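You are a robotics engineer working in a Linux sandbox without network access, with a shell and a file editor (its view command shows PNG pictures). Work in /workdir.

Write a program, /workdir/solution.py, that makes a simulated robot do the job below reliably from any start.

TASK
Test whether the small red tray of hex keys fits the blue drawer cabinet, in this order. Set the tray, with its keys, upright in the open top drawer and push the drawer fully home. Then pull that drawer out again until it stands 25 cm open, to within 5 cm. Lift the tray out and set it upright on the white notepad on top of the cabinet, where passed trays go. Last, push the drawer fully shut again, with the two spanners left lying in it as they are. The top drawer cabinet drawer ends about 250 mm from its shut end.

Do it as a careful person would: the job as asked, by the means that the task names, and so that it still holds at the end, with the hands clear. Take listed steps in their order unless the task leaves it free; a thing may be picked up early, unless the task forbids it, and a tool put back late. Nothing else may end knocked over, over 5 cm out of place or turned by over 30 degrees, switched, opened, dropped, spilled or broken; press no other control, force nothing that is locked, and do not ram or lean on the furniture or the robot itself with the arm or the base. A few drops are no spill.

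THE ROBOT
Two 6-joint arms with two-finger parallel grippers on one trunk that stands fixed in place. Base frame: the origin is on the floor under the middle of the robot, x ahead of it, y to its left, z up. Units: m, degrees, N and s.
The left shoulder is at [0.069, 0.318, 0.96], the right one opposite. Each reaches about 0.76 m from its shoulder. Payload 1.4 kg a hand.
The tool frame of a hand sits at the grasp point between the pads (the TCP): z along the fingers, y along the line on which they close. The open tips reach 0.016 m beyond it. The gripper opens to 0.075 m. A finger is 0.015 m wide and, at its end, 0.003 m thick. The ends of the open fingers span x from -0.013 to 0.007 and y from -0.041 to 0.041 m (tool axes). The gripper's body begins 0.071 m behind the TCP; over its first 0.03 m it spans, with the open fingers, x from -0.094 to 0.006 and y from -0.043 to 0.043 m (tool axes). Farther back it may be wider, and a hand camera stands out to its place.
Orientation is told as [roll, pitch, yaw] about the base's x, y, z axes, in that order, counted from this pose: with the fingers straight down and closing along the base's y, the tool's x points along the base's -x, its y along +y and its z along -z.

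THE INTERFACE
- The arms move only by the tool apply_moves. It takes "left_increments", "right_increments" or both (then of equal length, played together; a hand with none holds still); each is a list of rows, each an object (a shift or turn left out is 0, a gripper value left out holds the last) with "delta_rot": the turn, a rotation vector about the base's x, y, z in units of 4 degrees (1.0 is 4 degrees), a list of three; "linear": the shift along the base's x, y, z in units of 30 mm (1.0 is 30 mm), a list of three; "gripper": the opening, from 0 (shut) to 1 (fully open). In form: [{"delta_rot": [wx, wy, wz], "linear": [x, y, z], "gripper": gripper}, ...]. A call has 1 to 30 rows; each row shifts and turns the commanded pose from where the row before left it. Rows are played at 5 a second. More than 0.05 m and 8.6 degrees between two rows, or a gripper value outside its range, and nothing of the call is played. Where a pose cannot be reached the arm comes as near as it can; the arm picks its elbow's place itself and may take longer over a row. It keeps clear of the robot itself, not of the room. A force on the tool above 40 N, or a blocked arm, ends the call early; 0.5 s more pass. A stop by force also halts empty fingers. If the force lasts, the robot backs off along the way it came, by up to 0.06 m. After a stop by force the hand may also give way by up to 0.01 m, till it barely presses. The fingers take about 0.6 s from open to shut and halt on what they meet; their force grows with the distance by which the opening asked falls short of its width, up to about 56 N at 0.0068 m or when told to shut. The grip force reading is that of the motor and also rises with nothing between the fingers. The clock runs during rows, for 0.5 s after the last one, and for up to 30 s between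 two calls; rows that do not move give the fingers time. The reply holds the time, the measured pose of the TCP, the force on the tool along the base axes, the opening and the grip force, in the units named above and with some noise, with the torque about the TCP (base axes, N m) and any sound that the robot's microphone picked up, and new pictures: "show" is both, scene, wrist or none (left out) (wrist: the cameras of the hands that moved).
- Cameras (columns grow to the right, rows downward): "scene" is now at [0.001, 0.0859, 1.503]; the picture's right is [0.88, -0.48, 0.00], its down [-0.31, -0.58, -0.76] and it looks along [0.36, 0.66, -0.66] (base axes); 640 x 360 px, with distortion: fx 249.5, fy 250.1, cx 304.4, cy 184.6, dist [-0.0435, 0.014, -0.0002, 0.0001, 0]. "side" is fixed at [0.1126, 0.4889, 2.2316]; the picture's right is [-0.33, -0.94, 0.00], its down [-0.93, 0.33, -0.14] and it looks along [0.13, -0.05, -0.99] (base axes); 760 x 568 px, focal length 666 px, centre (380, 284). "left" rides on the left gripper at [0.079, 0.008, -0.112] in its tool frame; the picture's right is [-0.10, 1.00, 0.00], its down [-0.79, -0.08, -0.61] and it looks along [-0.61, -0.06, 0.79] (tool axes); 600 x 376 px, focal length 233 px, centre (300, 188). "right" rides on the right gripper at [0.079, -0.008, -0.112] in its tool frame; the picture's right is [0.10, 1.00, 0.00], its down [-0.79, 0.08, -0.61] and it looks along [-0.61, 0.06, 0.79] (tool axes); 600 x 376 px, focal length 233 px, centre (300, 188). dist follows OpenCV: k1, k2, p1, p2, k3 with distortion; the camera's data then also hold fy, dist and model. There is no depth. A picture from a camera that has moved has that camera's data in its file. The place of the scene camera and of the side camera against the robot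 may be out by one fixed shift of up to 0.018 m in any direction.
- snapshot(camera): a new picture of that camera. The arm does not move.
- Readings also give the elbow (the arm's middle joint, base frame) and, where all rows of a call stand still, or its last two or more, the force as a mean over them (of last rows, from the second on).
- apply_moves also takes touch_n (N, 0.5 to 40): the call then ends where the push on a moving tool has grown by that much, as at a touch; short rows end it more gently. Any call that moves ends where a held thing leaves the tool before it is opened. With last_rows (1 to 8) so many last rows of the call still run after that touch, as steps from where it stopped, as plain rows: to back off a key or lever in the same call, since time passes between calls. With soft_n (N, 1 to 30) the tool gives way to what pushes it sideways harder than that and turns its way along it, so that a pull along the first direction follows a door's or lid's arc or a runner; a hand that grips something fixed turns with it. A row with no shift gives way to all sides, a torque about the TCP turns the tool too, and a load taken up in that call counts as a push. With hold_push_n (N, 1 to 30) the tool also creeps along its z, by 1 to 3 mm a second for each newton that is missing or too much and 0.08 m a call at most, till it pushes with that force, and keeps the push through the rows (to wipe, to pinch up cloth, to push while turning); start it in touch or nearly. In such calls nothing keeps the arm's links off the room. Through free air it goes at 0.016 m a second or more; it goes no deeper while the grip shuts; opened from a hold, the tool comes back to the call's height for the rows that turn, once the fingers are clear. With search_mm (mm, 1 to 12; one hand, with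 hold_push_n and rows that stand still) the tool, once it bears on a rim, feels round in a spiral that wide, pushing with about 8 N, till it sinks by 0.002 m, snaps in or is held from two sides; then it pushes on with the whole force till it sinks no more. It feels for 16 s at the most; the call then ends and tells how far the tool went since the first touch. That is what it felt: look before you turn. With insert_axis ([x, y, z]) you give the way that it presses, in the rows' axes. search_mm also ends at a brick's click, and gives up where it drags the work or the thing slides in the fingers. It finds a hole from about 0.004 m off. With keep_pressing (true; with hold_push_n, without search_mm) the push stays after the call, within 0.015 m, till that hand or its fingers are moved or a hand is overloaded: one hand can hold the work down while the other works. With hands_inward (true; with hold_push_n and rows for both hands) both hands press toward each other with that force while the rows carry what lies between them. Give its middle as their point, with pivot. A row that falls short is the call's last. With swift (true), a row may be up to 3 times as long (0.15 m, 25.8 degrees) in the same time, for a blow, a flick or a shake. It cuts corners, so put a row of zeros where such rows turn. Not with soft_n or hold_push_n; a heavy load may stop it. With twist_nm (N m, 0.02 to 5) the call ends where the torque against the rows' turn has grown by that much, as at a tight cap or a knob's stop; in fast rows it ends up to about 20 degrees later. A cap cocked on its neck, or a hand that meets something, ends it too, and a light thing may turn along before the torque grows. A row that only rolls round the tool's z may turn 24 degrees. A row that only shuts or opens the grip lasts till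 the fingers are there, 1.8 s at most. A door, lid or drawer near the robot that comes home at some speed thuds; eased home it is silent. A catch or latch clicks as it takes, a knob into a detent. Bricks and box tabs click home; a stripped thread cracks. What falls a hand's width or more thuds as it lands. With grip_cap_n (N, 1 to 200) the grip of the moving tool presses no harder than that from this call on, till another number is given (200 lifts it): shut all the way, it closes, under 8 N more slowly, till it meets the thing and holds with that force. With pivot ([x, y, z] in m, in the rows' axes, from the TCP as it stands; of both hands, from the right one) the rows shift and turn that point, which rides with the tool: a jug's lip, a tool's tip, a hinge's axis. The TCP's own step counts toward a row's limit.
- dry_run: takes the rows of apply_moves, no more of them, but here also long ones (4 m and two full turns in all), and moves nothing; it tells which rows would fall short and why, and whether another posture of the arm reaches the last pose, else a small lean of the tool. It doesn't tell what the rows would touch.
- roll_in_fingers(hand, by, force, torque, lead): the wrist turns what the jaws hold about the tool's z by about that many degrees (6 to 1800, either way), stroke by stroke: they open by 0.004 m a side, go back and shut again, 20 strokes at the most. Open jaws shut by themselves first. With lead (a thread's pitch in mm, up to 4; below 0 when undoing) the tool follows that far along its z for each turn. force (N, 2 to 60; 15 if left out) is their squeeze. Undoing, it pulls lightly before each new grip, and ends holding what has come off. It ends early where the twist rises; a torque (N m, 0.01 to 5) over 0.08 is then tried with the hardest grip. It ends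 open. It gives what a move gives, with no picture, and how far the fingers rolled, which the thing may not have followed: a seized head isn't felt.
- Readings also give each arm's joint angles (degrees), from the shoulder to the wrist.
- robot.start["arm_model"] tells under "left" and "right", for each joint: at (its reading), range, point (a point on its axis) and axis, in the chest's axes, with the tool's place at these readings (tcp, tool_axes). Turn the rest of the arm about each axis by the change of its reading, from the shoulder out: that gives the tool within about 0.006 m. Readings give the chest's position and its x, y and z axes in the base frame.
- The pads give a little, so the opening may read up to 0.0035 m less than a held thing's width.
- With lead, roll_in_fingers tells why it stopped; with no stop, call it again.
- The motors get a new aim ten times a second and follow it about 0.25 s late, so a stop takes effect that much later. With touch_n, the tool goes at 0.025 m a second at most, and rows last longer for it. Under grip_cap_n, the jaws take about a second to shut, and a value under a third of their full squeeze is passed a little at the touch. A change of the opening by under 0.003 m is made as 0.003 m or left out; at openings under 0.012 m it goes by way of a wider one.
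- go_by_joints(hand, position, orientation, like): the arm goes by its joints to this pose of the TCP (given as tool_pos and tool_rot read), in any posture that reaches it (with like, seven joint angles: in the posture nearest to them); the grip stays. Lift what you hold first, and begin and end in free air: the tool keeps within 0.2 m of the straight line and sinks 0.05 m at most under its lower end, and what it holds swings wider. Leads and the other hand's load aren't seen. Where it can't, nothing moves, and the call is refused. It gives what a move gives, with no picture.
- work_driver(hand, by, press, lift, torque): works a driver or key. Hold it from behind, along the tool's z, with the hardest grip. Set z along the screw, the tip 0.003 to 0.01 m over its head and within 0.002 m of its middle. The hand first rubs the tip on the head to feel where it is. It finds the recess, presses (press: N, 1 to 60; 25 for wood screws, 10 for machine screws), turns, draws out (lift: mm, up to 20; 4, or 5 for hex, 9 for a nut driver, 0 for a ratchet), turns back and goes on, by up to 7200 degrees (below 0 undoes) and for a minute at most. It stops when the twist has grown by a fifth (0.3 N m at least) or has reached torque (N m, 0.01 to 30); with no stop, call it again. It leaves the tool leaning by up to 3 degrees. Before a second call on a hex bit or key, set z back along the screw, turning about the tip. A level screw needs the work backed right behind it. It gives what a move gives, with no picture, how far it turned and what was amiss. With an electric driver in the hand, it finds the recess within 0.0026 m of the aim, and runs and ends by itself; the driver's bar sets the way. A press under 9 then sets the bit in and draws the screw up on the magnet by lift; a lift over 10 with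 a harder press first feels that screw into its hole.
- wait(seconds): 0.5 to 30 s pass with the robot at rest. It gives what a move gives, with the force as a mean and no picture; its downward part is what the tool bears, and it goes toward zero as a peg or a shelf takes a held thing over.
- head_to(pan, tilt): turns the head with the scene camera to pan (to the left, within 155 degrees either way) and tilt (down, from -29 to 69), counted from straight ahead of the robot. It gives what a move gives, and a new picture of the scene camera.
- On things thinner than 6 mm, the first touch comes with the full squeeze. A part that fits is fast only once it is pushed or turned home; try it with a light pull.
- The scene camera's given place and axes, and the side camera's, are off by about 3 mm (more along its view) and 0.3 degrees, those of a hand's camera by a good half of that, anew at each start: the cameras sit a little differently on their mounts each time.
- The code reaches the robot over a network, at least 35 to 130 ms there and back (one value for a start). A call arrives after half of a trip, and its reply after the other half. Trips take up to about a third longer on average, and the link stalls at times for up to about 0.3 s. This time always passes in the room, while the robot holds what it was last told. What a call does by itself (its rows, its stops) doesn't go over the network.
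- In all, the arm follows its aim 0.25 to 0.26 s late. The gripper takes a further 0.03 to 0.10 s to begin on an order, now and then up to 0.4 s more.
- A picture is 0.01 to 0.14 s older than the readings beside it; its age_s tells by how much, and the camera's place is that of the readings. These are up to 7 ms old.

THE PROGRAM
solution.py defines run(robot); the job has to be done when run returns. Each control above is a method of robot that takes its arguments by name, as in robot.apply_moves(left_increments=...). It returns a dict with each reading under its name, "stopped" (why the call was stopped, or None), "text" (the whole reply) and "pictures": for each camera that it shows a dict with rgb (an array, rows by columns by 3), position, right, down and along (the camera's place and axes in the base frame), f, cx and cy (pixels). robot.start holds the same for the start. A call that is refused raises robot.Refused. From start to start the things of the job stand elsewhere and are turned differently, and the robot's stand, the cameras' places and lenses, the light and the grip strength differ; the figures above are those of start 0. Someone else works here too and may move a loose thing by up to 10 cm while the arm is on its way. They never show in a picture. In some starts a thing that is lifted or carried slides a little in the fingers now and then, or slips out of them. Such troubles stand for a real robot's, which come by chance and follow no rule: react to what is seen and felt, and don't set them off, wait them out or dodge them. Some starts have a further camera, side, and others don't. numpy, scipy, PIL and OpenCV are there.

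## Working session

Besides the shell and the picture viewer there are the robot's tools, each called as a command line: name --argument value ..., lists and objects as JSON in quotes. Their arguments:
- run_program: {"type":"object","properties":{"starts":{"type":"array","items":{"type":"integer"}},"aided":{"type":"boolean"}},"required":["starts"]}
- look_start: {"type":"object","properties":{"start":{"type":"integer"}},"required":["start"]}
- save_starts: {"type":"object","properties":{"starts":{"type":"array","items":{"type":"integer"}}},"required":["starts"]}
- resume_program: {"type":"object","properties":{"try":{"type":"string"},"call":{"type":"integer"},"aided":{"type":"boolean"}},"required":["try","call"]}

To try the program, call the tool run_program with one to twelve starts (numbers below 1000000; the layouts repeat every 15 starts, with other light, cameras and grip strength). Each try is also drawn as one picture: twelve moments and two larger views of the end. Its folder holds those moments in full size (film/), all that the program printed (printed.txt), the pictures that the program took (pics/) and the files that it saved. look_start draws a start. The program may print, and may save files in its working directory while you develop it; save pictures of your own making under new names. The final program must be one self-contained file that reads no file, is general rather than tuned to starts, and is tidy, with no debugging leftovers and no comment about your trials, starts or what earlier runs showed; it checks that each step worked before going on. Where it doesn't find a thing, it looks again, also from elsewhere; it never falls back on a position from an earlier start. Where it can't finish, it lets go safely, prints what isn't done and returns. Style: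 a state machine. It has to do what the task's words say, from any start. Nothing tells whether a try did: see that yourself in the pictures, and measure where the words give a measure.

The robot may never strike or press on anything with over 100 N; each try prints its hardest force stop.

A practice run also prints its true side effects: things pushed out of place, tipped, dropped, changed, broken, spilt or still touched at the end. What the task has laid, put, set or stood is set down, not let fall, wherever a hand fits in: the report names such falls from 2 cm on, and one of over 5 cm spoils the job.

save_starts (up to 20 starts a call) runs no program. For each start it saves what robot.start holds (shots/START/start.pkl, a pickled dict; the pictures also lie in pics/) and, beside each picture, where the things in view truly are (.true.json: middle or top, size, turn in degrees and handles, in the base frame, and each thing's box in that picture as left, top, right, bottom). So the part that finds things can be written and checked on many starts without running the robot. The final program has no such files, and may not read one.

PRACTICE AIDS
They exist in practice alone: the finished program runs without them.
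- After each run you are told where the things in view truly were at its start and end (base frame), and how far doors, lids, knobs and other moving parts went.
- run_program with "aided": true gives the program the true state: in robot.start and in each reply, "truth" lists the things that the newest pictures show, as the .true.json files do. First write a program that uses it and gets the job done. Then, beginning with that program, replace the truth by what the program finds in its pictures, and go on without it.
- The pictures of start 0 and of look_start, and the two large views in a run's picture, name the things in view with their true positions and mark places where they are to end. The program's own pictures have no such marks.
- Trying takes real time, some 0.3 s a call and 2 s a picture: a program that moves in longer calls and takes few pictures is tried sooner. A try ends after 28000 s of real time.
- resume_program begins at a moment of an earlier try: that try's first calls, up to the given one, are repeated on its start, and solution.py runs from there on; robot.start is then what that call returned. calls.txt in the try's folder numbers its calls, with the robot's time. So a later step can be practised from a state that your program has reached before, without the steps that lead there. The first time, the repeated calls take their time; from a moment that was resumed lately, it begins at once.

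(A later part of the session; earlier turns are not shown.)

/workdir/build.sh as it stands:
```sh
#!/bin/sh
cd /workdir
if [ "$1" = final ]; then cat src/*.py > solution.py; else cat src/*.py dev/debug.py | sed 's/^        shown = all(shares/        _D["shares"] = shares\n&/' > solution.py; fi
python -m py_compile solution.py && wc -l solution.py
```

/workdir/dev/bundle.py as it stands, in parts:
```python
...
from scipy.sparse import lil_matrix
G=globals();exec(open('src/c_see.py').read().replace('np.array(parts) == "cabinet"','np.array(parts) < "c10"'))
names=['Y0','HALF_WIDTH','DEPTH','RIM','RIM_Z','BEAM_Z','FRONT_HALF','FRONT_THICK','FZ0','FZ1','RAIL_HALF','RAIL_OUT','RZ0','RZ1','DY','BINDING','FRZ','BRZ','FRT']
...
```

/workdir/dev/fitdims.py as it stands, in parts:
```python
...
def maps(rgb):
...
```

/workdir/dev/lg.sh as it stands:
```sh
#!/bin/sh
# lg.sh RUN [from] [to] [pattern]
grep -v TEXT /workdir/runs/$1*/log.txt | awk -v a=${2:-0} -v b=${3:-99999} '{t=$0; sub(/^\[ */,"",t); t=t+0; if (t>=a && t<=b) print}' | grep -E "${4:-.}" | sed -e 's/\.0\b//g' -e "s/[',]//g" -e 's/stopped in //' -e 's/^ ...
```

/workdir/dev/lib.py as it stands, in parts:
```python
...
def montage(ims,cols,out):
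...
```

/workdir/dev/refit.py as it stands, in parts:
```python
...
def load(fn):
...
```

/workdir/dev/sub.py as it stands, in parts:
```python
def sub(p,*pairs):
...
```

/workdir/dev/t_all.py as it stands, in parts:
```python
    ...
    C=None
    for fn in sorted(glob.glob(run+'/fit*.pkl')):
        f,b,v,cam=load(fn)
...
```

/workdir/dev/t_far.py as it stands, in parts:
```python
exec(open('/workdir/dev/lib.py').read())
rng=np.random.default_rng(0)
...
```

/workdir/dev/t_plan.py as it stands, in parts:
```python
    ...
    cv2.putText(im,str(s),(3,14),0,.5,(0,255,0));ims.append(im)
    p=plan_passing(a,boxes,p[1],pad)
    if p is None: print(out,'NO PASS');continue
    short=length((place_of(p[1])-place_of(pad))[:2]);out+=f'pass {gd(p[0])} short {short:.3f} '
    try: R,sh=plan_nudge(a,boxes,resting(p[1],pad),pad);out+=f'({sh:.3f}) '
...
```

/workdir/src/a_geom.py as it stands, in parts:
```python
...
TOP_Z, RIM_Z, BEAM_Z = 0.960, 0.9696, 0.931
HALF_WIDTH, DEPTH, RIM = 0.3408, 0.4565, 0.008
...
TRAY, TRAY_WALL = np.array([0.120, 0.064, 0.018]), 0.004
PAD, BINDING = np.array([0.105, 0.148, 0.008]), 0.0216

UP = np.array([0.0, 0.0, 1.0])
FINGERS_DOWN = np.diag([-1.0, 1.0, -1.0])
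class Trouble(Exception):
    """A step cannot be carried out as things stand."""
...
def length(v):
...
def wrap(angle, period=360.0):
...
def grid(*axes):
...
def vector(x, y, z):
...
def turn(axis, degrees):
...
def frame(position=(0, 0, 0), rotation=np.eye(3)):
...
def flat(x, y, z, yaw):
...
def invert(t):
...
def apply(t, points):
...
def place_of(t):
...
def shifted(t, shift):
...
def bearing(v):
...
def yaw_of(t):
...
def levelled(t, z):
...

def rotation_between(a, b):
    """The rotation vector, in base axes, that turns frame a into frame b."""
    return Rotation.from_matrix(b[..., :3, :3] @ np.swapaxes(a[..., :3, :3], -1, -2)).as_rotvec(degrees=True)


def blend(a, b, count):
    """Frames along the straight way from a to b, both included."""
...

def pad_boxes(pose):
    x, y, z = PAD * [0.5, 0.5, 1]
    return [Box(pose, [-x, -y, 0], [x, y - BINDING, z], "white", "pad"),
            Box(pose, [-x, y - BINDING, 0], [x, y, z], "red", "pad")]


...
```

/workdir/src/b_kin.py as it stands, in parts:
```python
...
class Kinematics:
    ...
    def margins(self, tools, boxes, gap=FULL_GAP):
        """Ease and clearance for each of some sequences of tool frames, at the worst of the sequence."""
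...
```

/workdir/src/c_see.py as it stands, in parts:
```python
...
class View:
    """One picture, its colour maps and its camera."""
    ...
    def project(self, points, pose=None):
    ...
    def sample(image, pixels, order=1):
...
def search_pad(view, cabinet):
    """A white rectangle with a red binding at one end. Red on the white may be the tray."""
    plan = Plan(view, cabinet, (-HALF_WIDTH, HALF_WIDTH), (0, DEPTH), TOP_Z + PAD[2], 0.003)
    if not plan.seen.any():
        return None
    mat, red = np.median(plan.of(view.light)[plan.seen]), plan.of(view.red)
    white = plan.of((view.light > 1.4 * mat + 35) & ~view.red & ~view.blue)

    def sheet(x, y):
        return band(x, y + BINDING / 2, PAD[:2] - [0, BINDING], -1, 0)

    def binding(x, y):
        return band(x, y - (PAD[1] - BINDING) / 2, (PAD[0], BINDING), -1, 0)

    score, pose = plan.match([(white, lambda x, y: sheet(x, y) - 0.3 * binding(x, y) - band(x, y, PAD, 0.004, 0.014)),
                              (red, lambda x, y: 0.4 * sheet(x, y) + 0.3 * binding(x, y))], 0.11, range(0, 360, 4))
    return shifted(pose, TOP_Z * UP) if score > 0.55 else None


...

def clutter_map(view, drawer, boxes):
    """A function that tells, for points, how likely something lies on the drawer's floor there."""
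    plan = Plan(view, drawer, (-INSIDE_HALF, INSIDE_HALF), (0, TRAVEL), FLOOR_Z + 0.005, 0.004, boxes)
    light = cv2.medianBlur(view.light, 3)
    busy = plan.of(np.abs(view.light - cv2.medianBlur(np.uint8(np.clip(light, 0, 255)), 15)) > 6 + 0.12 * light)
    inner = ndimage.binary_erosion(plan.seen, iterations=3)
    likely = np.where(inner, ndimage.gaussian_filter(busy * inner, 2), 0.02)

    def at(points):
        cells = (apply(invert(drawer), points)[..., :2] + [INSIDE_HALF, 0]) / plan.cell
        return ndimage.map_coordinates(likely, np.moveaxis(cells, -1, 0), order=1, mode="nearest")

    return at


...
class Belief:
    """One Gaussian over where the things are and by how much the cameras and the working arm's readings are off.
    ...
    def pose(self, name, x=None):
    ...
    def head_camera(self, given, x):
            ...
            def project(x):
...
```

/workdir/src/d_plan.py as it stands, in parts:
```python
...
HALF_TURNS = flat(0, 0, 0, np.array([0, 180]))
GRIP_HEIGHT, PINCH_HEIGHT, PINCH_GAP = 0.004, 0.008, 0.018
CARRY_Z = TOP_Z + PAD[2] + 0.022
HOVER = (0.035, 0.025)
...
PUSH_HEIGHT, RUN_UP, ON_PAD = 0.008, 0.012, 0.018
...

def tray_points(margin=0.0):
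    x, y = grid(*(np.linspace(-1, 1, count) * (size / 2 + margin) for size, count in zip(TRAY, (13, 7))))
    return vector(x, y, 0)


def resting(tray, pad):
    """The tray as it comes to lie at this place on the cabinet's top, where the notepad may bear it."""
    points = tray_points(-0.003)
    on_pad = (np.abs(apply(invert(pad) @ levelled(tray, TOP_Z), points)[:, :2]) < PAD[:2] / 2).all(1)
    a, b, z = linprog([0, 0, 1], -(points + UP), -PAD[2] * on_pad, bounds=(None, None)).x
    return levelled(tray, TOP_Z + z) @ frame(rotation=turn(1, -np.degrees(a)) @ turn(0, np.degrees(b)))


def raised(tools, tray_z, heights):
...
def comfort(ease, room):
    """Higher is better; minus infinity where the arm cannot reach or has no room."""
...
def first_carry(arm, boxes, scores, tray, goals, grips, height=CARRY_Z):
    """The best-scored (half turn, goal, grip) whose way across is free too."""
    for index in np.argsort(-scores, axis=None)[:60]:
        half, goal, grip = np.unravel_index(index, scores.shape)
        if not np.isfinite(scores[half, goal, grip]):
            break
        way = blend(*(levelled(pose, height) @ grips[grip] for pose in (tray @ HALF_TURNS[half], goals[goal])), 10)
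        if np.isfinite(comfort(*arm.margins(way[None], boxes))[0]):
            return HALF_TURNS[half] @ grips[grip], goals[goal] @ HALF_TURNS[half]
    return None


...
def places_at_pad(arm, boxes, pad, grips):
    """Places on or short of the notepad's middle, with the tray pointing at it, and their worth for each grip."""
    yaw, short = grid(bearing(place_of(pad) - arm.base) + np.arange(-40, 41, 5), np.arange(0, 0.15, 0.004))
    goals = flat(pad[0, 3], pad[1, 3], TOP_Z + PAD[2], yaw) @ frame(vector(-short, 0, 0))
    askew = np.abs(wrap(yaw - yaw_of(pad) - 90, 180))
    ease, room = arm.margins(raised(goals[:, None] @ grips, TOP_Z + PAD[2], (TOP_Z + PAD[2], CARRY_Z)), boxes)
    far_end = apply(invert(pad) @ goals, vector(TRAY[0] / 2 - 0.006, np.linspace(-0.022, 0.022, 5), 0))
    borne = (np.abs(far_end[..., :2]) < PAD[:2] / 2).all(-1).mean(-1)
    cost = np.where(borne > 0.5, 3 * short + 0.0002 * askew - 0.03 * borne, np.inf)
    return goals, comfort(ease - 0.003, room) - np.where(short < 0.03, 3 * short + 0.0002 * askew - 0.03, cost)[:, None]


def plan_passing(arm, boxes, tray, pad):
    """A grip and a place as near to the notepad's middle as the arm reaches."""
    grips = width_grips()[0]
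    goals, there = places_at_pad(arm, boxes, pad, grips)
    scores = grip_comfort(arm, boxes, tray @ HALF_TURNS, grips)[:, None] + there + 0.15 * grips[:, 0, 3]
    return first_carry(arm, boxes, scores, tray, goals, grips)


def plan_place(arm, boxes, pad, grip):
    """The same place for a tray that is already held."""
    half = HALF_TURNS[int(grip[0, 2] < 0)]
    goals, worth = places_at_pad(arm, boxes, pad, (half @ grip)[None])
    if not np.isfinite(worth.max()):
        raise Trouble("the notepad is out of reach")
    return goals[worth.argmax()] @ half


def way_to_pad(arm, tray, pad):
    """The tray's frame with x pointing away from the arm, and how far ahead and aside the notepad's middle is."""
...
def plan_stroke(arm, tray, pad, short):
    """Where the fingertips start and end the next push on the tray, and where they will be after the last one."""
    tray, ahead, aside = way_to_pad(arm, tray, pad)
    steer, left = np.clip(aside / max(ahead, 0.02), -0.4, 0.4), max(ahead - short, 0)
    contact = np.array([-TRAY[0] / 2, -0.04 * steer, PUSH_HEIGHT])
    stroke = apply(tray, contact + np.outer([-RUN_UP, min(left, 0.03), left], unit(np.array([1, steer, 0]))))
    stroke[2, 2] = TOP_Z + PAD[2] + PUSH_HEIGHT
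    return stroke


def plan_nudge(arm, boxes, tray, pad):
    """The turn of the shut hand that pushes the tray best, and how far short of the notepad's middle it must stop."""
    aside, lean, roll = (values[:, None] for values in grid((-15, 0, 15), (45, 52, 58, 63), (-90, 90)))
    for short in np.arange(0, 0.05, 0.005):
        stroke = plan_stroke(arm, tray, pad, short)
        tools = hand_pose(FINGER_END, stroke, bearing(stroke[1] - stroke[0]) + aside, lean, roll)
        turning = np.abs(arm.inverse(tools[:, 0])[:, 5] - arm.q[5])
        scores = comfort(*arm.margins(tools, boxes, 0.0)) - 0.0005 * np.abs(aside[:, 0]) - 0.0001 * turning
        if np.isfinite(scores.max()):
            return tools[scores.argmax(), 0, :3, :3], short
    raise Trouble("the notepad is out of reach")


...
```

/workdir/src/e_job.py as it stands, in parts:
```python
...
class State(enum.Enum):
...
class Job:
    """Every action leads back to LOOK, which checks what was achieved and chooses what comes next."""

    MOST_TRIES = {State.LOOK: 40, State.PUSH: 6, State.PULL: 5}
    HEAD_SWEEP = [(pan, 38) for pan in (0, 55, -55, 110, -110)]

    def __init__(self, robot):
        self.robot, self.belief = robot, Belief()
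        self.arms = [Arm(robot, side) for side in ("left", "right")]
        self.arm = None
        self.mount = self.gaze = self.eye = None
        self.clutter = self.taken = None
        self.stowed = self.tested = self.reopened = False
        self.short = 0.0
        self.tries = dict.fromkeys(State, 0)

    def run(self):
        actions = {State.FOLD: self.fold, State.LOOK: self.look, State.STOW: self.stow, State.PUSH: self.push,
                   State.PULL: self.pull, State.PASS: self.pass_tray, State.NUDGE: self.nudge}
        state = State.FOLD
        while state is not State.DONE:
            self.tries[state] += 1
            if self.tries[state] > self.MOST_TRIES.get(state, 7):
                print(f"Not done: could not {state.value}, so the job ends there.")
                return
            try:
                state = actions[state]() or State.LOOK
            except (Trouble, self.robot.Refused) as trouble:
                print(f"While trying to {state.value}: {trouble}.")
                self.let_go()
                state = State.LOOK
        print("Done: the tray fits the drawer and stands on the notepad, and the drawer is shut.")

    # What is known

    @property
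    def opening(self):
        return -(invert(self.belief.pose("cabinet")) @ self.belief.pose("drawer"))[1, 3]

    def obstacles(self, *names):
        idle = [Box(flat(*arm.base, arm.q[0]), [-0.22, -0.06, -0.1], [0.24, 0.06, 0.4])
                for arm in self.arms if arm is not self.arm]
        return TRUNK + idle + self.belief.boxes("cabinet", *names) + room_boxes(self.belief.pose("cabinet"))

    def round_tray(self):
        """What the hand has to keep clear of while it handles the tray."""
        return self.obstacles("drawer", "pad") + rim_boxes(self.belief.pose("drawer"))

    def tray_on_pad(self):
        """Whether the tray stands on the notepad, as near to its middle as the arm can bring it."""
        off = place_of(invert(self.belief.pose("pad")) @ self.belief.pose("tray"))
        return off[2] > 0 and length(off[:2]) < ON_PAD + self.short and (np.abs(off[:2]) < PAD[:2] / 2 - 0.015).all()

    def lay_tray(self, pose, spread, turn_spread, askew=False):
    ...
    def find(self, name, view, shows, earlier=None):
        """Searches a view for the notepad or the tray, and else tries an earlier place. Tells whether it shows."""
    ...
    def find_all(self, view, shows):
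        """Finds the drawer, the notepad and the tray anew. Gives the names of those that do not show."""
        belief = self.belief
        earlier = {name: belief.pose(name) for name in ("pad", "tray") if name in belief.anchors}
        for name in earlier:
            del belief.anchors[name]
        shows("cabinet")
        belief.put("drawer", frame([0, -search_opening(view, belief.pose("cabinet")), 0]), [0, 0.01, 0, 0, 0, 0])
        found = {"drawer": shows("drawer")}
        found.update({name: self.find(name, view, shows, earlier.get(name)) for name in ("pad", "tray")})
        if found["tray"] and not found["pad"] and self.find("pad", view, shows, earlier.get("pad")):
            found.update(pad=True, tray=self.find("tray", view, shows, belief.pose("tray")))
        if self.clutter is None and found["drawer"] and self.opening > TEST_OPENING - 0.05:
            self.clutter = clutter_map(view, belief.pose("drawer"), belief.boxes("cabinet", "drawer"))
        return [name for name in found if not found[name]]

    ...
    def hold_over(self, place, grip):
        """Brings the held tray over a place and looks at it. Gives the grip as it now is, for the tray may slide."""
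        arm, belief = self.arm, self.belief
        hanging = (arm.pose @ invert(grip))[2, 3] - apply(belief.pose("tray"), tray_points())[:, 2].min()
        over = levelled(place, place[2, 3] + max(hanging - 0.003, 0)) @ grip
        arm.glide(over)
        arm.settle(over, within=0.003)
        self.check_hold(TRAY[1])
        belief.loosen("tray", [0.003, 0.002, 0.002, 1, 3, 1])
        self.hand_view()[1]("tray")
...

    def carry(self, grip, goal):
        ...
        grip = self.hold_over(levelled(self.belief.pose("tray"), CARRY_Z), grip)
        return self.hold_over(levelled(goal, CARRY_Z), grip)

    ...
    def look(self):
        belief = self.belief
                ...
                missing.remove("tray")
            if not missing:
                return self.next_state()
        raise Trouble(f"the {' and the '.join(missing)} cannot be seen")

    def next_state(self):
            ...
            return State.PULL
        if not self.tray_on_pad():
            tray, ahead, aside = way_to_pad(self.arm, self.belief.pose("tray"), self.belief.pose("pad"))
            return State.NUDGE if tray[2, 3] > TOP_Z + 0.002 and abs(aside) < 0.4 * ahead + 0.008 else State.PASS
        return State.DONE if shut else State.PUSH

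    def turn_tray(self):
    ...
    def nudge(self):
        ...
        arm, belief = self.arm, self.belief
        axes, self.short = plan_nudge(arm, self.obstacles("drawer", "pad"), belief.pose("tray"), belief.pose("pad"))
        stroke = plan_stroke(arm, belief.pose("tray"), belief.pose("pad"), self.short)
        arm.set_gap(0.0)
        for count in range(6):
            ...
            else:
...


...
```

View /workdir/dev/z.png

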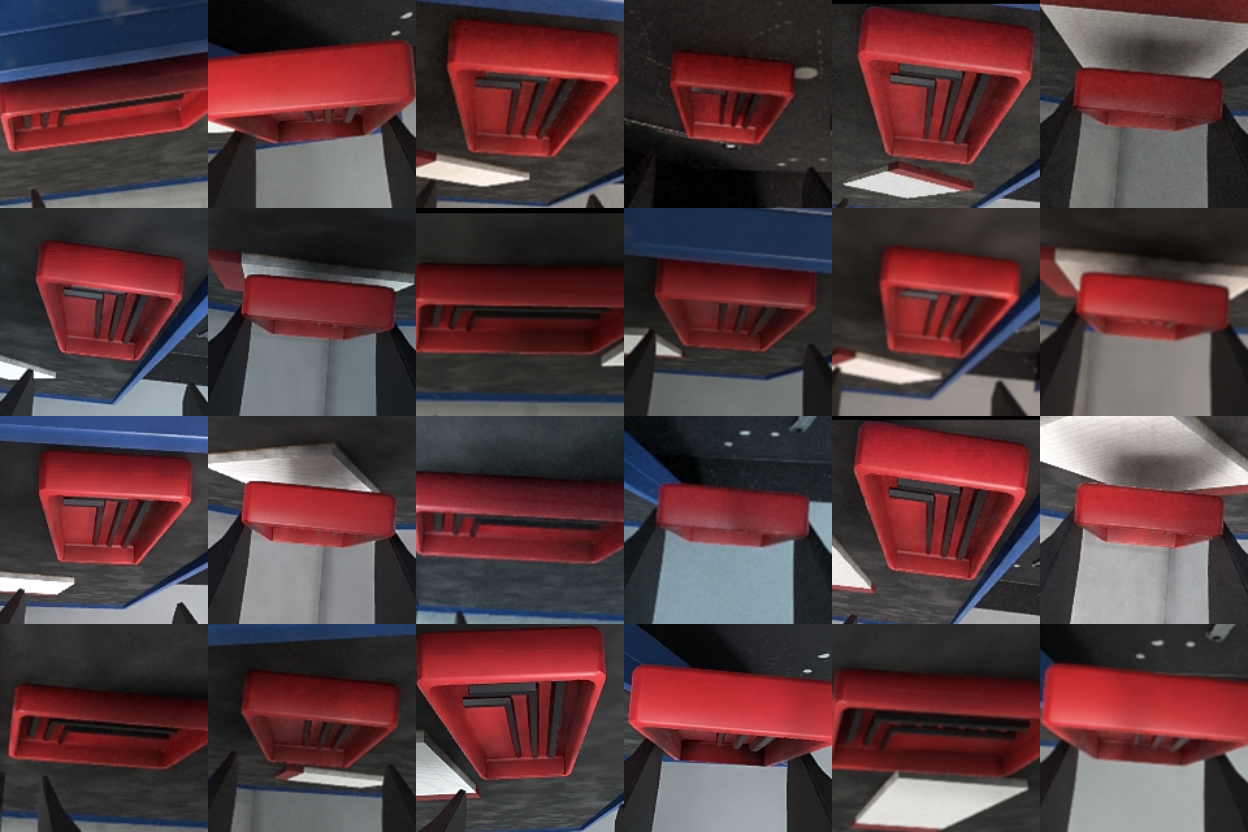

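```bash
cd /workdir && cat > dev/t_keys.py <<'E'
exec(open('/workdir/dev/lib.py').read())
ims=[]
for r in sorted(glob.glob('runs/01[34]_start*')):
    fs=sorted(glob.glob(r+'/fit*.pkl'));S=[pickle.load(open(f,'rb')) for f in fs]
    row=[]
    for a,b in zip(S,S[1:]):
        if a['needed']!=('tray',) or 'tray' not in b['anchors'] or a['wrist']: continue
        if not np.allclose(a['anchors']['tray'],b['anchors']['tray']): continue
        B=Belief();B.mean,B.cov,B.anchors,B.holding=b['mean'],b['cov'],b['anchors'],b['holding']
        v=View(a['pic']);v.hidden=a['hidden'];v.pose=B.head_camera(v.pose,B.mean)
        T=B.pose('tray')
        px=v.project(apply(T,tray_points(-.012)+[0,0,.016]));rr=v.sample(v.maps['red'],px)
        row.append(f"{np.percentile(rr,10)/np.percentile(rr,90):.2f}")
        if len(ims)<40:
            c=px.mean(0).astype(int);im=a['pic']['rgb'][...,::-1];im=np.pad(im,((25,25),(25,25),(0,0)))[c[1]:c[1]+50,c[0]:c[0]+50];im=cv2.resize(im,None,fx=3,fy=3,interpolation=cv2.INTER_CUBIC);cv2.putText(im,row[-1],(2,12),0,.45,(0,255,0));ims.append(im)
    print(r[-7:],' '.join(row))
montage(ims,8,'dev/z.png')
E
python dev/t_keys.py
```

```text
start11 0.46 0.58 0.55 0.59 0.59 0.61
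start14 0.36 0.46 0.45 0.48 0.53
start17 0.31 0.40 0.42 0.50
start19 0.42 0.42 0.48 0.49 0.52 0.51
start20 0.36 0.43 0.42 0.27 0.23
start21 0.47 0.56 0.57 0.61 0.57
start22 0.44 0.47 0.54 0.59 0.61 0.59
_start4 0.37 0.36 0.48 0.48 0.53 0.49
_start7 0.47 0.50 0.38 0.50 0.47 0.57 0.53
_start8 0.34 0.45 0.47 0.55
start30 0.49 0.58 0.56 0.60 0.70
start31 0.30 0.23 0.30 0.29 0.36 0.33
start32 0.38 0.49 0.47 0.47
start33 0.34 0.47 0.47 0.47 0.34
start34 0.51 0.46 0.54 0.56 0.61 0.55
start35 0.37 0.47 0.49 0.32 0.29
start36 0.37 0.49 0.53 0.53 0.52
start37 0.35 0.35 0.46 0.49 0.47 0.49
start38 0.40 0.42 0.44 0.53
start39 0.52 0.53 0.58 0.57 0.56 0.61 0.54 0.57 0.54 0.59 0.58 0.52
start40 0.39 0.45 0.48 0.46
start41 0.47 0.45 0.51 0.52 0.55 0.55 0.55 0.54
```

View /workdir/dev/z.png

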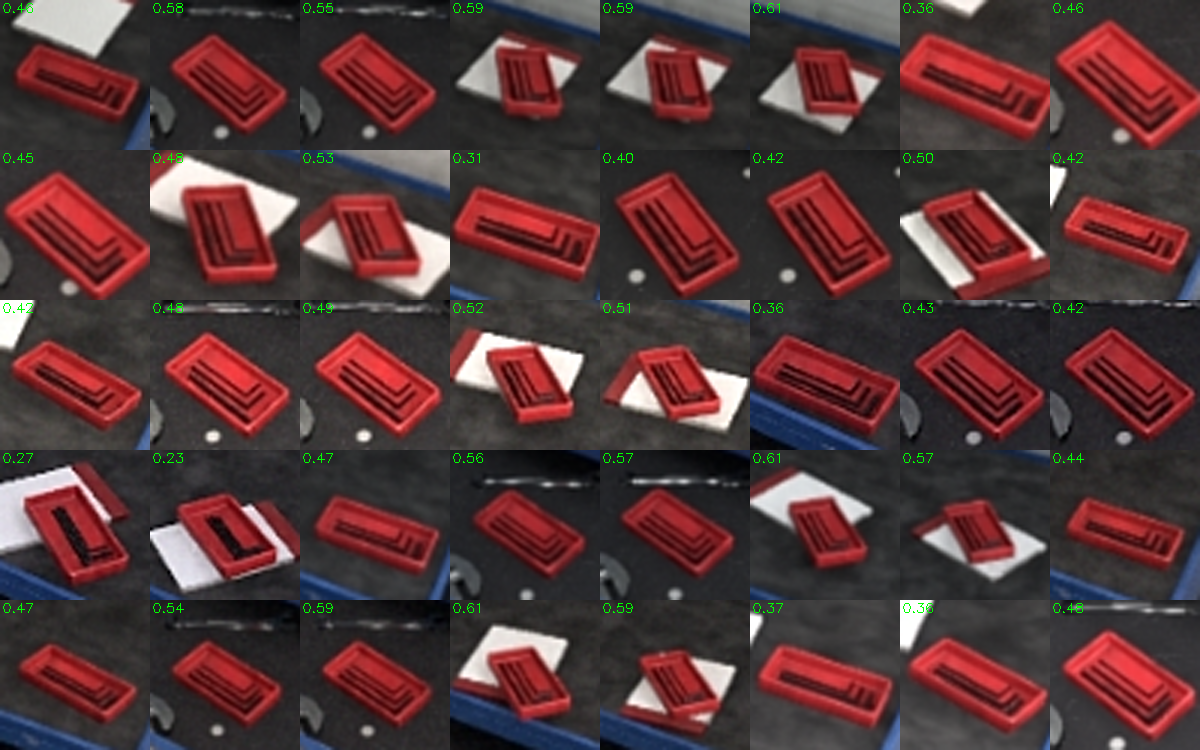

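```bash
cd /workdir && t=$(grep ">> pass_tray" runs/014_start35/log.txt | sed 's/^\[ *\([0-9]*\).*/\1/'); W=230 dev/lg.sh 014_start35 $t $((t+75))
```

```text
[175.3] fit026 S [tray] {cab: 0.99 dra: 0.95 pad: 1 tra: 1} tray [41 -83.3 837] y170 t0 err[-0 1 -0] -0 T0 | pad [-37.7 114.2 960] y-32 t0 err[-2 1 0] -0 T0 | open 252.6 (253.3) 
[175.3] >> pass_tray tray [41 -83.3 837] y170 t0 err[-0 1 -0] -0 T0 | pad [-37.7 114.2 960] y-32 t0 err[-2 1 0] -0 T0 | open 252.6 (253.3)
[175.3] >> take 
[180.7] #61 r n4 tip [585.3 -117.6 1059.4] lag [0.2 -2.3 -2.5] F [-1.2 1.2 2.2] gap 0.0749 q [-49 -45 115 70 1 1] 
[184.6] #62 r n16 tip [319.8 -24.5 1039.7] lag [-2.4 -1.3 -0.6] F [2.6 -2.3 -1.9] gap 0.0749 q [-5 -12 108 38 -9 -8] 
[188.4] #63 r n16 tip [106.6 -94.8 888.9] lag [1.1 -1.7 -6.5] F [0.6 -0.6 1.1] gap 0.0749 q [19 22 108 2 -12 -10] 
[188.4] fit027 W [tray] {cab: 1 dra: 0.77 tra: 1} tray [41.8 -85.9 837.2] y170 t0.1 err[1 -2 0] 0 T0 | pad [-37.7 114.2 960] y-32 t0 err[-2 1 -0] -0 T0 | open 252.6 (253.3) dq [-0.7 0.9 -1.1 1.5 -0.3 -0.8]
[191.2] #65 r n6 tip [92.3 -95.1 863.5] lag [-4.3 -0.7 -0.7] F [4.1 -0.6 1.2] gap 0.0749 q [20 27 107 -2 -12 -10] 
[192.4] #66 r n3 tip [90.2 -93.5 865.9] lag [-3.6 0.2 -2.1] F [4.2 -0.9 0.4] gap 0.0749 q [20 27 107 -3 -12 -10] 
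[192.4] fit028 W [tray] {cab: 1 dra: 0.83 tra: 1} tray [41.6 -85.9 837.3] y171 t0.2 err[1 -2 0] 1 T0 | pad [-37.7 114.2 960] y-32 t0 err[-2 1 -0] -0 T0 | open 252.7 (253.3) dq [-0.7 0.9 -1.1 1.3 -0.4 -0.6]
[195.1] #68 r n6 tip [83.6 -92.5 840.6] lag [-4.4 -0.5 -1.7] F [3.4 -1.7 1.5] gap 0.0749 q [20 31 106 -6 -12 -10] 
[196.3] #69 r n3 tip [79.6 -92.4 842.7] lag [-3.1 -0.6 -3.2] F [3.7 -1.4 1.7] gap 0.0749 q [20 31 106 -6 -12 -10] 
[196.3] fit029 W [tray] {cab: 0.94 dra: 0.72 tra: 1} tray [41.3 -86 837.4] y170 t0.3 err[0 -2 0] 0 T0 | pad [-37.7 114.2 960] y-32 t0 err[-2 1 -0] -0 T0 | open 252.7 (253.3) dq [-0.7 0.8 -1.1 1.4 -0.5 -0.7]
[198.8] #71 r n4 tip [79.5 -92.3 843.2] lag [-2.8 -0.8 -3.3] F [4.5 -0.1 0.9] gap 0.0631 q [20 31 106 -6 -11 -10] 
[198.8] >> hold_over 
[202.8] #72 r n17 tip [83.8 -93 983.2] lag [-4.4 -1 15.8] F [1.1 0.1 -3.1] gap 0.0631 q [20 22 84 26 -11 -10] 
[204.2] #73 r n4 tip [80.1 -91.3 995.5] lag [-5.2 -1.5 16.1] F [-2.3 1.3 -1.3] gap 0.0631 q [20 21 84 25 -11 -10] 
[204.2] fit030 W [tray] {cab: 1 dra: 0.97 pad: 1 tra: 0.99} tray [41.1 -85.4 987.2] y169 t0.2 err[0 -1 0] 0 T0 | pad [-37.5 114 960] y-32 t0 err[-1 1 -0] -0 T0 | open 252.7 (253.3) dq [-0.6 0.9 -1 1.4 -0.2 -0.8]
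[204.2] >> hold_over 
[209.4] #75 r n18 tip [41 59 997.6] lag [-1.9 5.4 4.2] F [6.9 -4.4 -4.1] gap 0.0631 q [12 52 33 44 -1 -1] 
[210.6] #76 r n3 tip [42.8 63.5 992.4] lag [-1.7 4.2 8.3] F [7.2 -6.4 -4.8] gap 0.0631 q [11 54 31 46 -1 -0] 
[210.6] fit031 W [tray] {cab: 1 pad: 0.86 tra: 1} tray [3.6 83.5 987.1] y147 t0.6 err[-1 1 -1] -0 T1 | pad [-37.2 114 960] y-32 t0 err[-1 1 -0] -0 T0 | open 252.6 (253.3) dq [-0.3 0.7 -0.5 0.7 -0.4 -0.7]
[210.6] fit032 W [pad] {cab: 1 pad: 0.85 tra: 1} tray [3.3 83.6 987.1] y147 t0.6 err[-2 2 -1] -0 T1 | pad [-37 113.9 960] y-32 t0 err[-1 1 -0] -0 T0 | open 252.6 (253.3) dq [-0.2 0.6 -0.4 0.7 -0.4 -0.7]
[210.6] >> set_down 
[215.6] #79 r n12 tip [40.4 64.1 974.7] lag [0 4 11.7] F [-10.8 6.6 3.4] gap 0.0631 q [11 49 44 36 -1 -1] 
[217.2] #80 r n4 tip [39.7 64.9 975] lag [0.6 3.2 11.4] F [-5.5 2.4 0.7] gap 0.0749 q [11 49 44 36 -1 -1] 
[220.4] #81 r n13 tip [63.7 51 1017.3] lag [2.3 -0.1 7.5] F [-3.9 2.2 1.2] gap 0.0749 q [11 43 45 42 -1 -1] 
[220.4] >> look 
[224.4] #82 r n17 tip [361.2 81.3 1106.1] lag [1.5 -1.4 3.5] F [-0.7 -1 -2.2] gap 0.0749 q [-15 5 75 55 -0 -1] 
[228.4] #83 r n17 tip [586 -115.2 1061.1] lag [-0.6 -2.6 -4.2] F [-1 0.4 2] gap 0.0749 q [-51 -45 115 70 -0 -0] 
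[229.5] fit036 S [tray] {cab: 0.99 dra: 0.95 pad: 1 tra: 0.99} tray [23.6 80.6 966.5] y147 t5.1 err[2 2 0] -1 T6 | pad [-37.4 114.8 960] y-32 t0 err[-1 2 0] -0 T0 | open 252.6 (253.3) 
[229.5] >> nudge tray [23.6 80.6 966.5] y147 t5.1 err[2 2 0] -1 T6 | pad [-37.4 114.8 960] y-32 t0 err[-1 2 0] -0 T0 | open 252.6 (253.3)
[235.2] #85 r n4 tip [586.1 -115.2 1060.3] lag [-1 -2.4 -3.4] F [-1 0.6 1.5] gap 0 q [-51 -45 115 70 -0 -0] 
[241.4] #86 r n28 tip [97 28.8 1000.3] lag [-4.6 -1.1 -1.5] F [4 -3.8 -1.2] gap 0 q [3 24 90 15 -10 82] 
[241.4] fit037 W [tray pad] {cab: 1 pad: 0.98 tra: 0.96} tray [23.2 81.7 966.1] y147 t6.2 err[1 3 0] -1 T6 | pad [-37.9 112.8 960] y-32 t0 err[-2 -0 0] -0 T0 | open 252.6 (253.3) dq [-0.3 0.3 0.3 0.1 0.1 -0.5]
[244.2] #88 r n7 tip [84 38.6 966.5] lag [-4.4 -0.3 -2] F [4 -2.7 0.9] gap 0 q [3 29 90 10 -10 83] 
[248.8] #89 r n20 tip [47.2 58.4 970.5] lag [-3.2 -1.1 -3.9] F [5.7 -4.2 -1] gap 0 q [4 38 75 16 -9 83] 
```

```bash
cd /workdir && cat > dev/t_shift.py <<'E'
import re,glob,sys,numpy as np
def tr(l):
    m=re.search(r'tray \[([^\]]*)\] y(\S+) t(\S+) err\[([^\]]*)\] (\S+) T(\S+)',l)
    p=np.array(eval(m[1]));e=np.array(eval(m[4]));return p-e,float(m[2])-float(m[5]),m[6]
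def pd(l):
    m=re.search(r'pad \[([^\]]*)\] y(\S+) t(\S+) err\[([^\]]*)\]',l);return np.array(eval(m[1]))-np.array(eval(m[4])),float(m[2])
for r in sorted(sum((glob.glob(f'runs/{a}_start*') for a in sys.argv[1:]),[])):
    L=open(r+'/log.txt').read().split('\n');last=None;st=None;tips=[];down=False
    for l in L:
        m=re.search(r'>> (stow|pass_tray|turn_tray|nudge|push|pull)',l)
        if m: st=m[1]
        if '>> set_down' in l: down=True
        if ' tip ' in l: tips.append((np.array(eval(re.search(r'tip (\[[^\]]*\])',l)[1])),float(re.search(r'gap (\S+)',l)[1])))
        if " W ['tray']" in l or " W ['pad']" in l: last=l;tips=tips[-1:]
        if down and " S ['tray']" in l and last:
            down=False
            if st!='pass_tray': continue
            (a,ya,_),(b,yb,T)=tr(last),tr(l);k=max(i for i,t in enumerate(tips) if t[1]<.07);mv=tips[k][0]-tips[0][0]
            c,s=np.cos(np.radians(ya)),np.sin(np.radians(ya));R=np.array([[c,s],[-s,c]]);p,yp=pd(l)
            if (R@(p-a)[:2])[0]<-5 or (R@(a[:2]-tips[0][0][:2]))[0]<0: R=-R
            print(r[5:],'short',(R@(p-a)[:2]).round(0),'askew',round((ya-yp+90)%180-90),'tip moved',(R@mv[:2]).round(0),'z',tips[k][0][2],'tray moved',(R@(b-a)[:2]).round(0),'yaw',round((yb-ya+90)%180-90),'T',T)
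E
python dev/t_shift.py 013 014
```

```text
Traceback (most recent call last):
  File "/workdir/dev/t_shift.py", line 19, in <module>
    c,s=np.cos(np.radians(ya)),np.sin(np.radians(ya));R=np.array([[c,s],[-s,c]]);p,yp=pd(l)
                                                                                      ~~^^^
  File "/workdir/dev/t_shift.py", line 6, in pd
    m=re.search(r'pad \[([^\]]*)\] y(\S+) t(\S+) err\[([^\]]*)\]',l);return np.array(eval(m[1]))-np.array(eval(m[4])),float(m[2])
                                                                                          ~^^^
TypeError: 'NoneType' object is not subscriptable
```

```bash
cd /workdir && sed -i "s/if down and \" S \['tray'\]\" in l and last:/if down and \" S ['tray']\" in l and last and '| pad' in l and 'tray [' in l:/" dev/t_shift.py && python dev/t_shift.py 013 014
```

```text
013_start11 short [37. -6.] askew -60 tip moved [ 0. -2.] z 972.5 tray moved [ 1. -5.] yaw 0 T 0
013_start14 short [76. -3.] askew 40 tip moved [ 4. -1.] z 971.7 tray moved [ 6. -3.] yaw 0 T 7
013_start17 short [2. 1.] askew 89 tip moved [ 3. -3.] z 971.6 tray moved [ 4. -2.] yaw 0 T 0
013_start19 short [51. -1.] askew 35 tip moved [2. 1.] z 971.9 tray moved [ 2. -3.] yaw 0 T 0
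013_start20 short [53. -1.] askew -1 tip moved [ 1. -0.] z 972.8 tray moved [-15.  -5.] yaw 1 T 6
013_start21 short [86.  0.] askew 61 tip moved [5. 0.] z 974.6 tray moved [ 6. -1.] yaw 0 T 0
013_start22 short [55. -4.] askew -50 tip moved [0. 1.] z 975.2 tray moved [-1. -2.] yaw 0 T 1
013_start4 short [52. -2.] askew 35 tip moved [5. 1.] z 972.2 tray moved [ 3. -3.] yaw -1 T 0
013_start7 short [55.  1.] askew -51 tip moved [ 4. -2.] z 975.1 tray moved [ 3. -0.] yaw 0 T 1
013_start8 short [ 7. -1.] askew 50 tip moved [ 4. -1.] z 975.3 tray moved [ 3. -2.] yaw 0 T 0
014_start30 short [-2. -5.] askew -37 tip moved [ 1. -2.] z 970.8 tray moved [-1. -2.] yaw 0 T 0
014_start31 short [39. -3.] askew -6 tip moved [ 2. -3.] z 972.8 tray moved [ 3. -5.] yaw -1 T 0
014_start32 short [-2.  1.] askew -90 tip moved [2. 1.] z 972.5 tray moved [ 1. -2.] yaw -1 T 0
014_start33 short [82. -5.] askew 6 tip moved [ 3. -2.] z 972.1 tray moved [ 2. -6.] yaw -1 T 5
014_start34 short [54. -3.] askew 35 tip moved [ 2. -1.] z 972.2 tray moved [-0. -7.] yaw 1 T 0
014_start35 short [52. -3.] askew -1 tip moved [2. 1.] z 974.7 tray moved [-15.  -6.] yaw 1 T 6
014_start36 short [87. -3.] askew 63 tip moved [ 1. -4.] z 971.8 tray moved [ 1. -2.] yaw -1 T 7
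014_start37 short [52. -5.] askew -51 tip moved [5. 3.] z 974.1 tray moved [ 5. -0.] yaw 0 T 1
014_start38 short [7. 1.] askew 49 tip moved [ 3. -1.] z 973.8 tray moved [ 2. -1.] yaw 0 T 0
014_start39 short [90. -1.] askew -13 tip moved [1. 2.] z 969.8 tray moved [-0. -2.] yaw 0 T 5
014_start40 short [-3.  0.] askew 57 tip moved [3. 0.] z 973.3 tray moved [ 3. -1.] yaw 1 T 0
014_start41 short [37. -4.] askew -59 tip moved [ 1. -3.] z 973.5 tray moved [ 0. -6.] yaw -1 T 0
```

```bash
cd /workdir && cat > /tmp/e.py <<'E'
exec(open('dev/sub.py').read())
sub('src/a_geom.py',
('''def rotation_between(a, b):''','''def at_height(t, z):
    return shifted(t, (z - t[2, 3]) * UP)


def rotation_between(a, b):'''))
sub('src/c_see.py',
('''def clutter_map(view, drawer, boxes):''','''def keys_show(view, tray):
    """Whether dark keys break up the tray's red, as they do only while it is upright and holds them."""
    red = view.sample(view.maps["red"], view.project(apply(tray, tray_points(-0.012) + 0.016 * UP)))
    return np.percentile(red, 10) < 0.85 * np.percentile(red, 90)


def clutter_map(view, drawer, boxes):'''))
tp='''def tray_points(margin=0.0):
    x, y = grid(*(np.linspace(-1, 1, count) * (size / 2 + margin) for size, count in zip(TRAY, (13, 7))))
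    return vector(x, y, 0)


'''
sub('src/d_plan.py',(tp,''),
('''    on_pad = (np.abs(apply(invert(pad) @ levelled(tray, TOP_Z), points)[:, :2]) < PAD[:2] / 2).all(1)
''','''    on_pad = within_pad(pad, apply(levelled(tray, TOP_Z), points)) > 0
'''),
('''def resting(tray, pad):''','''def within_pad(pad, points):
    """How far points lie within the notepad's edge, as seen from above."""
    return (PAD[:2] / 2 - np.abs(apply(invert(pad), points)[..., :2])).min(-1)


def resting(tray, pad):'''),
('''        way = blend(*(levelled(pose, height) @ grips[grip] for pose in (tray @ HALF_TURNS[half], goals[goal])), 10)
''','''        ends = levelled(tray @ HALF_TURNS[half], height), at_height(goals[goal], height)
        way = blend(*(end @ grips[grip] for end in ends), 10)
'''),
('''    """Places on or short of the notepad's middle, with the tray pointing at it, and their worth for each grip."""
    yaw, short = grid(bearing(place_of(pad) - arm.base) + np.arange(-40, 41, 5), np.arange(0, 0.15, 0.004))
    goals = flat(pad[0, 3], pad[1, 3], TOP_Z + PAD[2], yaw) @ frame(vector(-short, 0, 0))
    askew = np.abs(wrap(yaw - yaw_of(pad) - 90, 180))
    ease, room = arm.margins(raised(goals[:, None] @ grips, TOP_Z + PAD[2], (TOP_Z + PAD[2], CARRY_Z)), boxes)
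    far_end = apply(invert(pad) @ goals, vector(TRAY[0] / 2 - 0.006, np.linspace(-0.022, 0.022, 5), 0))
    borne = (np.abs(far_end[..., :2]) < PAD[:2] / 2).all(-1).mean(-1)
    cost = np.where(borne > 0.5, 3 * short + 0.0002 * askew - 0.03 * borne, np.inf)
    return goals, comfort(ease - 0.003, room) - np.where(short < 0.03, 3 * short + 0.0002 * askew - 0.03, cost)[:, None]
''','''    """Places on or short of the notepad's middle, with the tray pointing at it, and their worth for each grip.

    The tray's far end has to be borne by the notepad. Raising that end lets the hand lean, and so reach, farther."""
    straight, half = bearing(place_of(pad) - arm.base), TRAY[0] / 2
    yaw, short, rise = grid(straight + np.arange(-40, 41, 5), np.arange(0, 0.15, 0.004), (0, 5))
    near_ends = flat(pad[0, 3], pad[1, 3], PAD_Z, yaw) @ frame(vector(-short - half, 0, 0), turn(1, -rise))
    goals = near_ends @ frame([half, 0, 0])
    far_end = apply(goals, vector(half - 0.006, np.linspace(-0.022, 0.022, 5), 0))
    borne = np.where(short < 0.03, 1, (within_pad(pad, far_end) > 0).mean(-1))
    teetering = np.abs(within_pad(pad, place_of(goals))) < 0.008
    askew = np.abs(wrap(yaw - yaw_of(pad) - 90, 180))
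    cost = 3 * short + 0.02 * rise + 0.0002 * askew + 0.1 * teetering - 0.03 * borne
    goals, cost = goals[borne > 0.5], cost[borne > 0.5]
    ease, room = arm.margins(raised(goals[:, None] @ grips, PAD_Z, (PAD_Z, CARRY_Z)), boxes)
    worth = comfort(ease - 0.003, room) - cost[:, None]
    if not np.isfinite(worth.max()):
        raise Trouble("the notepad is out of reach")
    return goals, worth
'''),
('''    if not np.isfinite(worth.max()):
        raise Trouble("the notepad is out of reach")
    return goals[worth.argmax()] @ half''','''    return goals[worth.argmax()] @ half'''),
('CARRY_Z = TOP_Z + PAD[2] + 0.022','CARRY_Z = PAD_Z + 0.022'),
('stroke[2, 2] = TOP_Z + PAD[2] + PUSH_HEIGHT','stroke[2, 2] = PAD_Z + PUSH_HEIGHT'),
('(45, 52, 58, 63)','(45, 52, 58, 63, 67)'))
sub('src/a_geom.py',
('def pad_boxes(pose):',tp+'def pad_boxes(pose):'),
('PAD, BINDING = np.array([0.105, 0.148, 0.008]), 0.0216\n','PAD, BINDING = np.array([0.105, 0.148, 0.008]), 0.0216\nPAD_Z = TOP_Z + PAD[2]\n'))
sub('src/c_see.py',('(0, DEPTH), TOP_Z + PAD[2], 0.003)','(0, DEPTH), PAD_Z, 0.003)'))
sub('src/e_job.py',
('''    MOST_TRIES = {State.LOOK: 40, State.PUSH: 6, State.PULL: 5}
''','''    MOST_TRIES = 7
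'''),
('''        self.stowed = self.tested = self.reopened = False
        self.short = 0.0
''','''        self.stowed = self.tested = self.reopened = self.passed = False
        self.tolerance = ON_PAD
'''),
('''            if self.tries[state] > self.MOST_TRIES.get(state, 7):
                print(f"Not done: could not {state.value}, so the job ends there.")
                return
''','''            if self.tries[state] > self.MOST_TRIES:
                print(f"Could not {state.value}. Not done: {'; '.join(self.steps_left())}.")
                return
'''),
('''    # What is known

''','''    # What is known

    def steps_left(self):
        steps = [("setting the tray in the drawer", self.stowed or self.tested), ("pushing it home", self.tested),
                 ("pulling the drawer out", self.reopened), ("setting the tray on the notepad", self.passed),
                 ("shutting the drawer", False)]
        return [step for step, done in steps if not done]

'''),
('''    def tray_on_pad(self):
        """Whether the tray stands on the notepad, as near to its middle as the arm can bring it."""
        off = place_of(invert(self.belief.pose("pad")) @ self.belief.pose("tray"))
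        return off[2] > 0 and length(off[:2]) < ON_PAD + self.short and (np.abs(off[:2]) < PAD[:2] / 2 - 0.015).all()
''','''    def off_middle(self):
        """How far from the notepad's middle the tray stands; infinite where the notepad alone does not bear it."""
        tray, pad = place_of(self.belief.pose("tray")), self.belief.pose("pad")
        return length((tray - place_of(pad))[:2]) if within_pad(pad, [tray])[0] > 0.015 else np.inf
'''),
('''            found.update(pad=True, tray=self.find("tray", view, shows, belief.pose("tray")))
''','''            found.update(pad=True, tray=self.find("tray", view, shows, belief.pose("tray")))
        if found["tray"]:
            found["keys"] = keys_show(view, belief.pose("tray"))
'''),
('''        over = levelled(place, place[2, 3] + max(hanging - 0.003, 0)) @ grip
''','''        over = shifted(place, max(hanging - 0.003, 0) * UP) @ grip
'''),
('''        return self.hold_over(levelled(goal, CARRY_Z), grip)''','''        return self.hold_over(at_height(goal, CARRY_Z), grip)'''),
('''            if not missing:
                return self.next_state()''','''            if not missing:
                self.tries[State.LOOK] = 0
                return self.next_state()'''),
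('''        if not self.tray_on_pad():
            tray, ahead, aside = way_to_pad(self.arm, self.belief.pose("tray"), self.belief.pose("pad"))
            return State.NUDGE if tray[2, 3] > TOP_Z + 0.002 and abs(aside) < 0.4 * ahead + 0.008 else State.PASS
        return State.DONE if shut else State.PUSH
''','''        off = np.inf if self.stowed else self.off_middle()
        self.passed = off < np.inf
        if off < self.tolerance:
            self.tolerance = np.inf
            return State.DONE if shut else State.PUSH
        if self.passed:
            self.tolerance += ON_PAD / 2  # Each correction that is needed makes the next one less urgent.
        tray, ahead, aside = way_to_pad(self.arm, self.belief.pose("tray"), self.belief.pose("pad"))
        return State.NUDGE if tray[2, 3] > TOP_Z + 0.002 and abs(aside) < 0.4 * ahead + 0.008 else State.PASS
'''),
('''        axes, self.short = plan_nudge(arm, self.obstacles("drawer", "pad"), belief.pose("tray"), belief.pose("pad"))
        stroke = plan_stroke(arm, belief.pose("tray"), belief.pose("pad"), self.short)
''','''        axes, short = plan_nudge(arm, self.obstacles("drawer", "pad"), belief.pose("tray"), belief.pose("pad"))
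        self.tolerance = max(self.tolerance, ON_PAD + short)
        stroke = plan_stroke(arm, belief.pose("tray"), belief.pose("pad"), short)
'''),
('''            stroke = plan_stroke(arm, belief.pose("tray"), belief.pose("pad"), self.short)
''','''            stroke = plan_stroke(arm, belief.pose("tray"), belief.pose("pad"), short)
'''))
E
python /tmp/e.py && ./build.sh && sed -i "s/out+=f'pass {gd(p\[0\])} short/out+=f'pass {gd(p[0])} rise {tilt_of(p[1]):.0f} short/; s/^    p=plan_passing(a,boxes,p\[1\],pad)/    try: p=plan_passing(a,boxes,p[1],pad)\n    except Trouble: p=None/" dev/t_plan.py && python dev/t_plan.py | cut -c1-200 | sed 's/TURN.*stow/T stow/'; FAR=0.04 python dev/t_plan.py 1 3 5 6 7 9 14| sed 's/TURN.*stow/T stow/' | tail -8
```

```text
1575 solution.py
0 tray [ 0.6 -0.4  0.   0.1] pad [-2.1  0.6  0.   0.6] open 0.3104
2 tray [ 0.9  0.7 -0.  -0.1] pad [-2.3  0.4 -0.   0.1] open 0.2499
3 tray [ 1.4  0.6  0.  -0. ] pad [-2.2 -0.2 -0.   0.4] open 0.2498
4 tray [-0.2  0.7 -0.  -0.1] pad [2.8 0.4 0.  0.1] open 0.2498
7 tray [ 0.3  2.4 -0.  -0.4] pad [ 1.1  0.1 -0.   0.5] open 0.2499
9 tray [ 0.3  0.6 -0.   0.9] pad [-2.9 -0.2  0.  -0.4] open 0.2503
 0 D0.642 T stow (0.000 L50) [  0.105  -0.085 150.   ] pass (0.000 L50) rise 0 short 0.008 (0.000) nudge (0.002 L45) 1.1s
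 1 D0.715 stow (0.000 L50) [  0.045  -0.085 -10.   ] pass (0.040 L50) rise 0 short 0.044 (0.000) nudge (0.013 L52) 0.8s
 2 D0.639 stow (0.000 L50) [  0.045  -0.085 -10.   ] pass (0.022 L50) rise 0 short 0.000 (0.000) nudge (0.010 L45) 1.5s
 3 D0.760 stow (0.022 L50) [  0.045  -0.085 -10.   ] pass (0.040 L50) rise 0 short 0.088 (0.000) nudge (0.013 L52) 0.9s
 4 D0.713 T stow (0.000 L50) [  0.045  -0.085 -10.   ] pass (0.040 L50) rise 0 short 0.040 (0.000) nudge (0.011 L45) 1.2s
 5 D0.724 stow (0.022 L50) [  0.045  -0.085 -10.   ] pass (0.040 L50) rise 0 short 0.064 (0.000) nudge (0.014 L52) 0.7s
 6 D0.760 stow (0.022 L50) [  0.045  -0.085 -10.   ] pass (0.040 L50) rise 0 short 0.092 (0.000) nudge (0.013 L52) 0.8s
 7 D0.723 T stow (0.022 L50) [  0.045  -0.085 -10.   ] pass (0.040 L50) rise 0 short 0.052 (0.000) nudge (0.013 L52) 0.7s
 8 D0.665 stow (0.000 L50) [  0.045  -0.085 -10.   ] pass (0.040 L50) rise 0 short 0.000 (0.000) nudge (0.010 L45) 1.0s
 9 D0.763 T stow (0.022 L50) [  0.045  -0.085 -10.   ] pass (0.040 L50) rise 0 short 0.092 (0.000) nudge (0.015 L58) 1.1s
10 D0.651 stow (0.000 L50) [  0.045  -0.085 -10.   ] pass (0.040 L50) rise 0 short 0.000 (0.000) nudge (0.011 L45) 1.0s
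11 D0.700 T stow (0.022 L50) [  0.045  -0.085 -10.   ] pass (0.040 L50) rise 0 short 0.028 (0.000) nudge (0.008 L45) 1.3s
12 D0.721 T stow (0.000 L50) [  0.045  -0.085 -10.   ] pass (0.040 L50) rise 0 short 0.048 (0.000) nudge (0.011 L52) 1.3s
14 D0.736 stow (0.022 L50) [  0.045  -0.085 -10.   ] pass (0.040 L50) rise 0 short 0.072 (0.000) nudge (0.010 L52) 0.8s
maxrss MB 161.88671875
 1 D0.755 stow (0.000 L50) [  0.045  -0.085 -10.   ] pass (0.040 L50) rise 0 short 0.084 (0.000) nudge (0.012 L52) 0.8s
 3 D0.800 stow (0.022 L50) [  0.045  -0.085 -10.   ] pass (0.040 L50) rise 5 short 0.104 (0.010) nudge (0.015 L58) 0.8s
 5 D0.764 stow (0.022 L50) [  0.045  -0.085 -10.   ] pass (0.040 L50) rise 0 short 0.092 (0.000) nudge (0.014 L52) 0.7s
 6 D0.800 stow (0.022 L50) [  0.045  -0.085 -10.   ] pass (0.040 L50) rise 0 short 0.128 (0.010) nudge (0.015 L58) 0.8s
 7 D0.763 T stow (0.022 L50) [  0.045  -0.085 -10.   ] pass (0.040 L50) rise 0 short 0.092 (0.000) nudge (0.014 L58) 0.7s
 9 D0.803 T stow (0.022 L50) [  0.045  -0.085 -10.   ] pass (0.040 L50) rise 5 short 0.108 (0.015) nudge (0.014 L58) 0.9s
14 D0.776 stow (0.022 L50) [  0.045  -0.085 -10.   ] pass (0.040 L50) rise 0 short 0.104 (0.000) nudge (0.012 L58) 0.7s
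maxrss MB 161.921875
```

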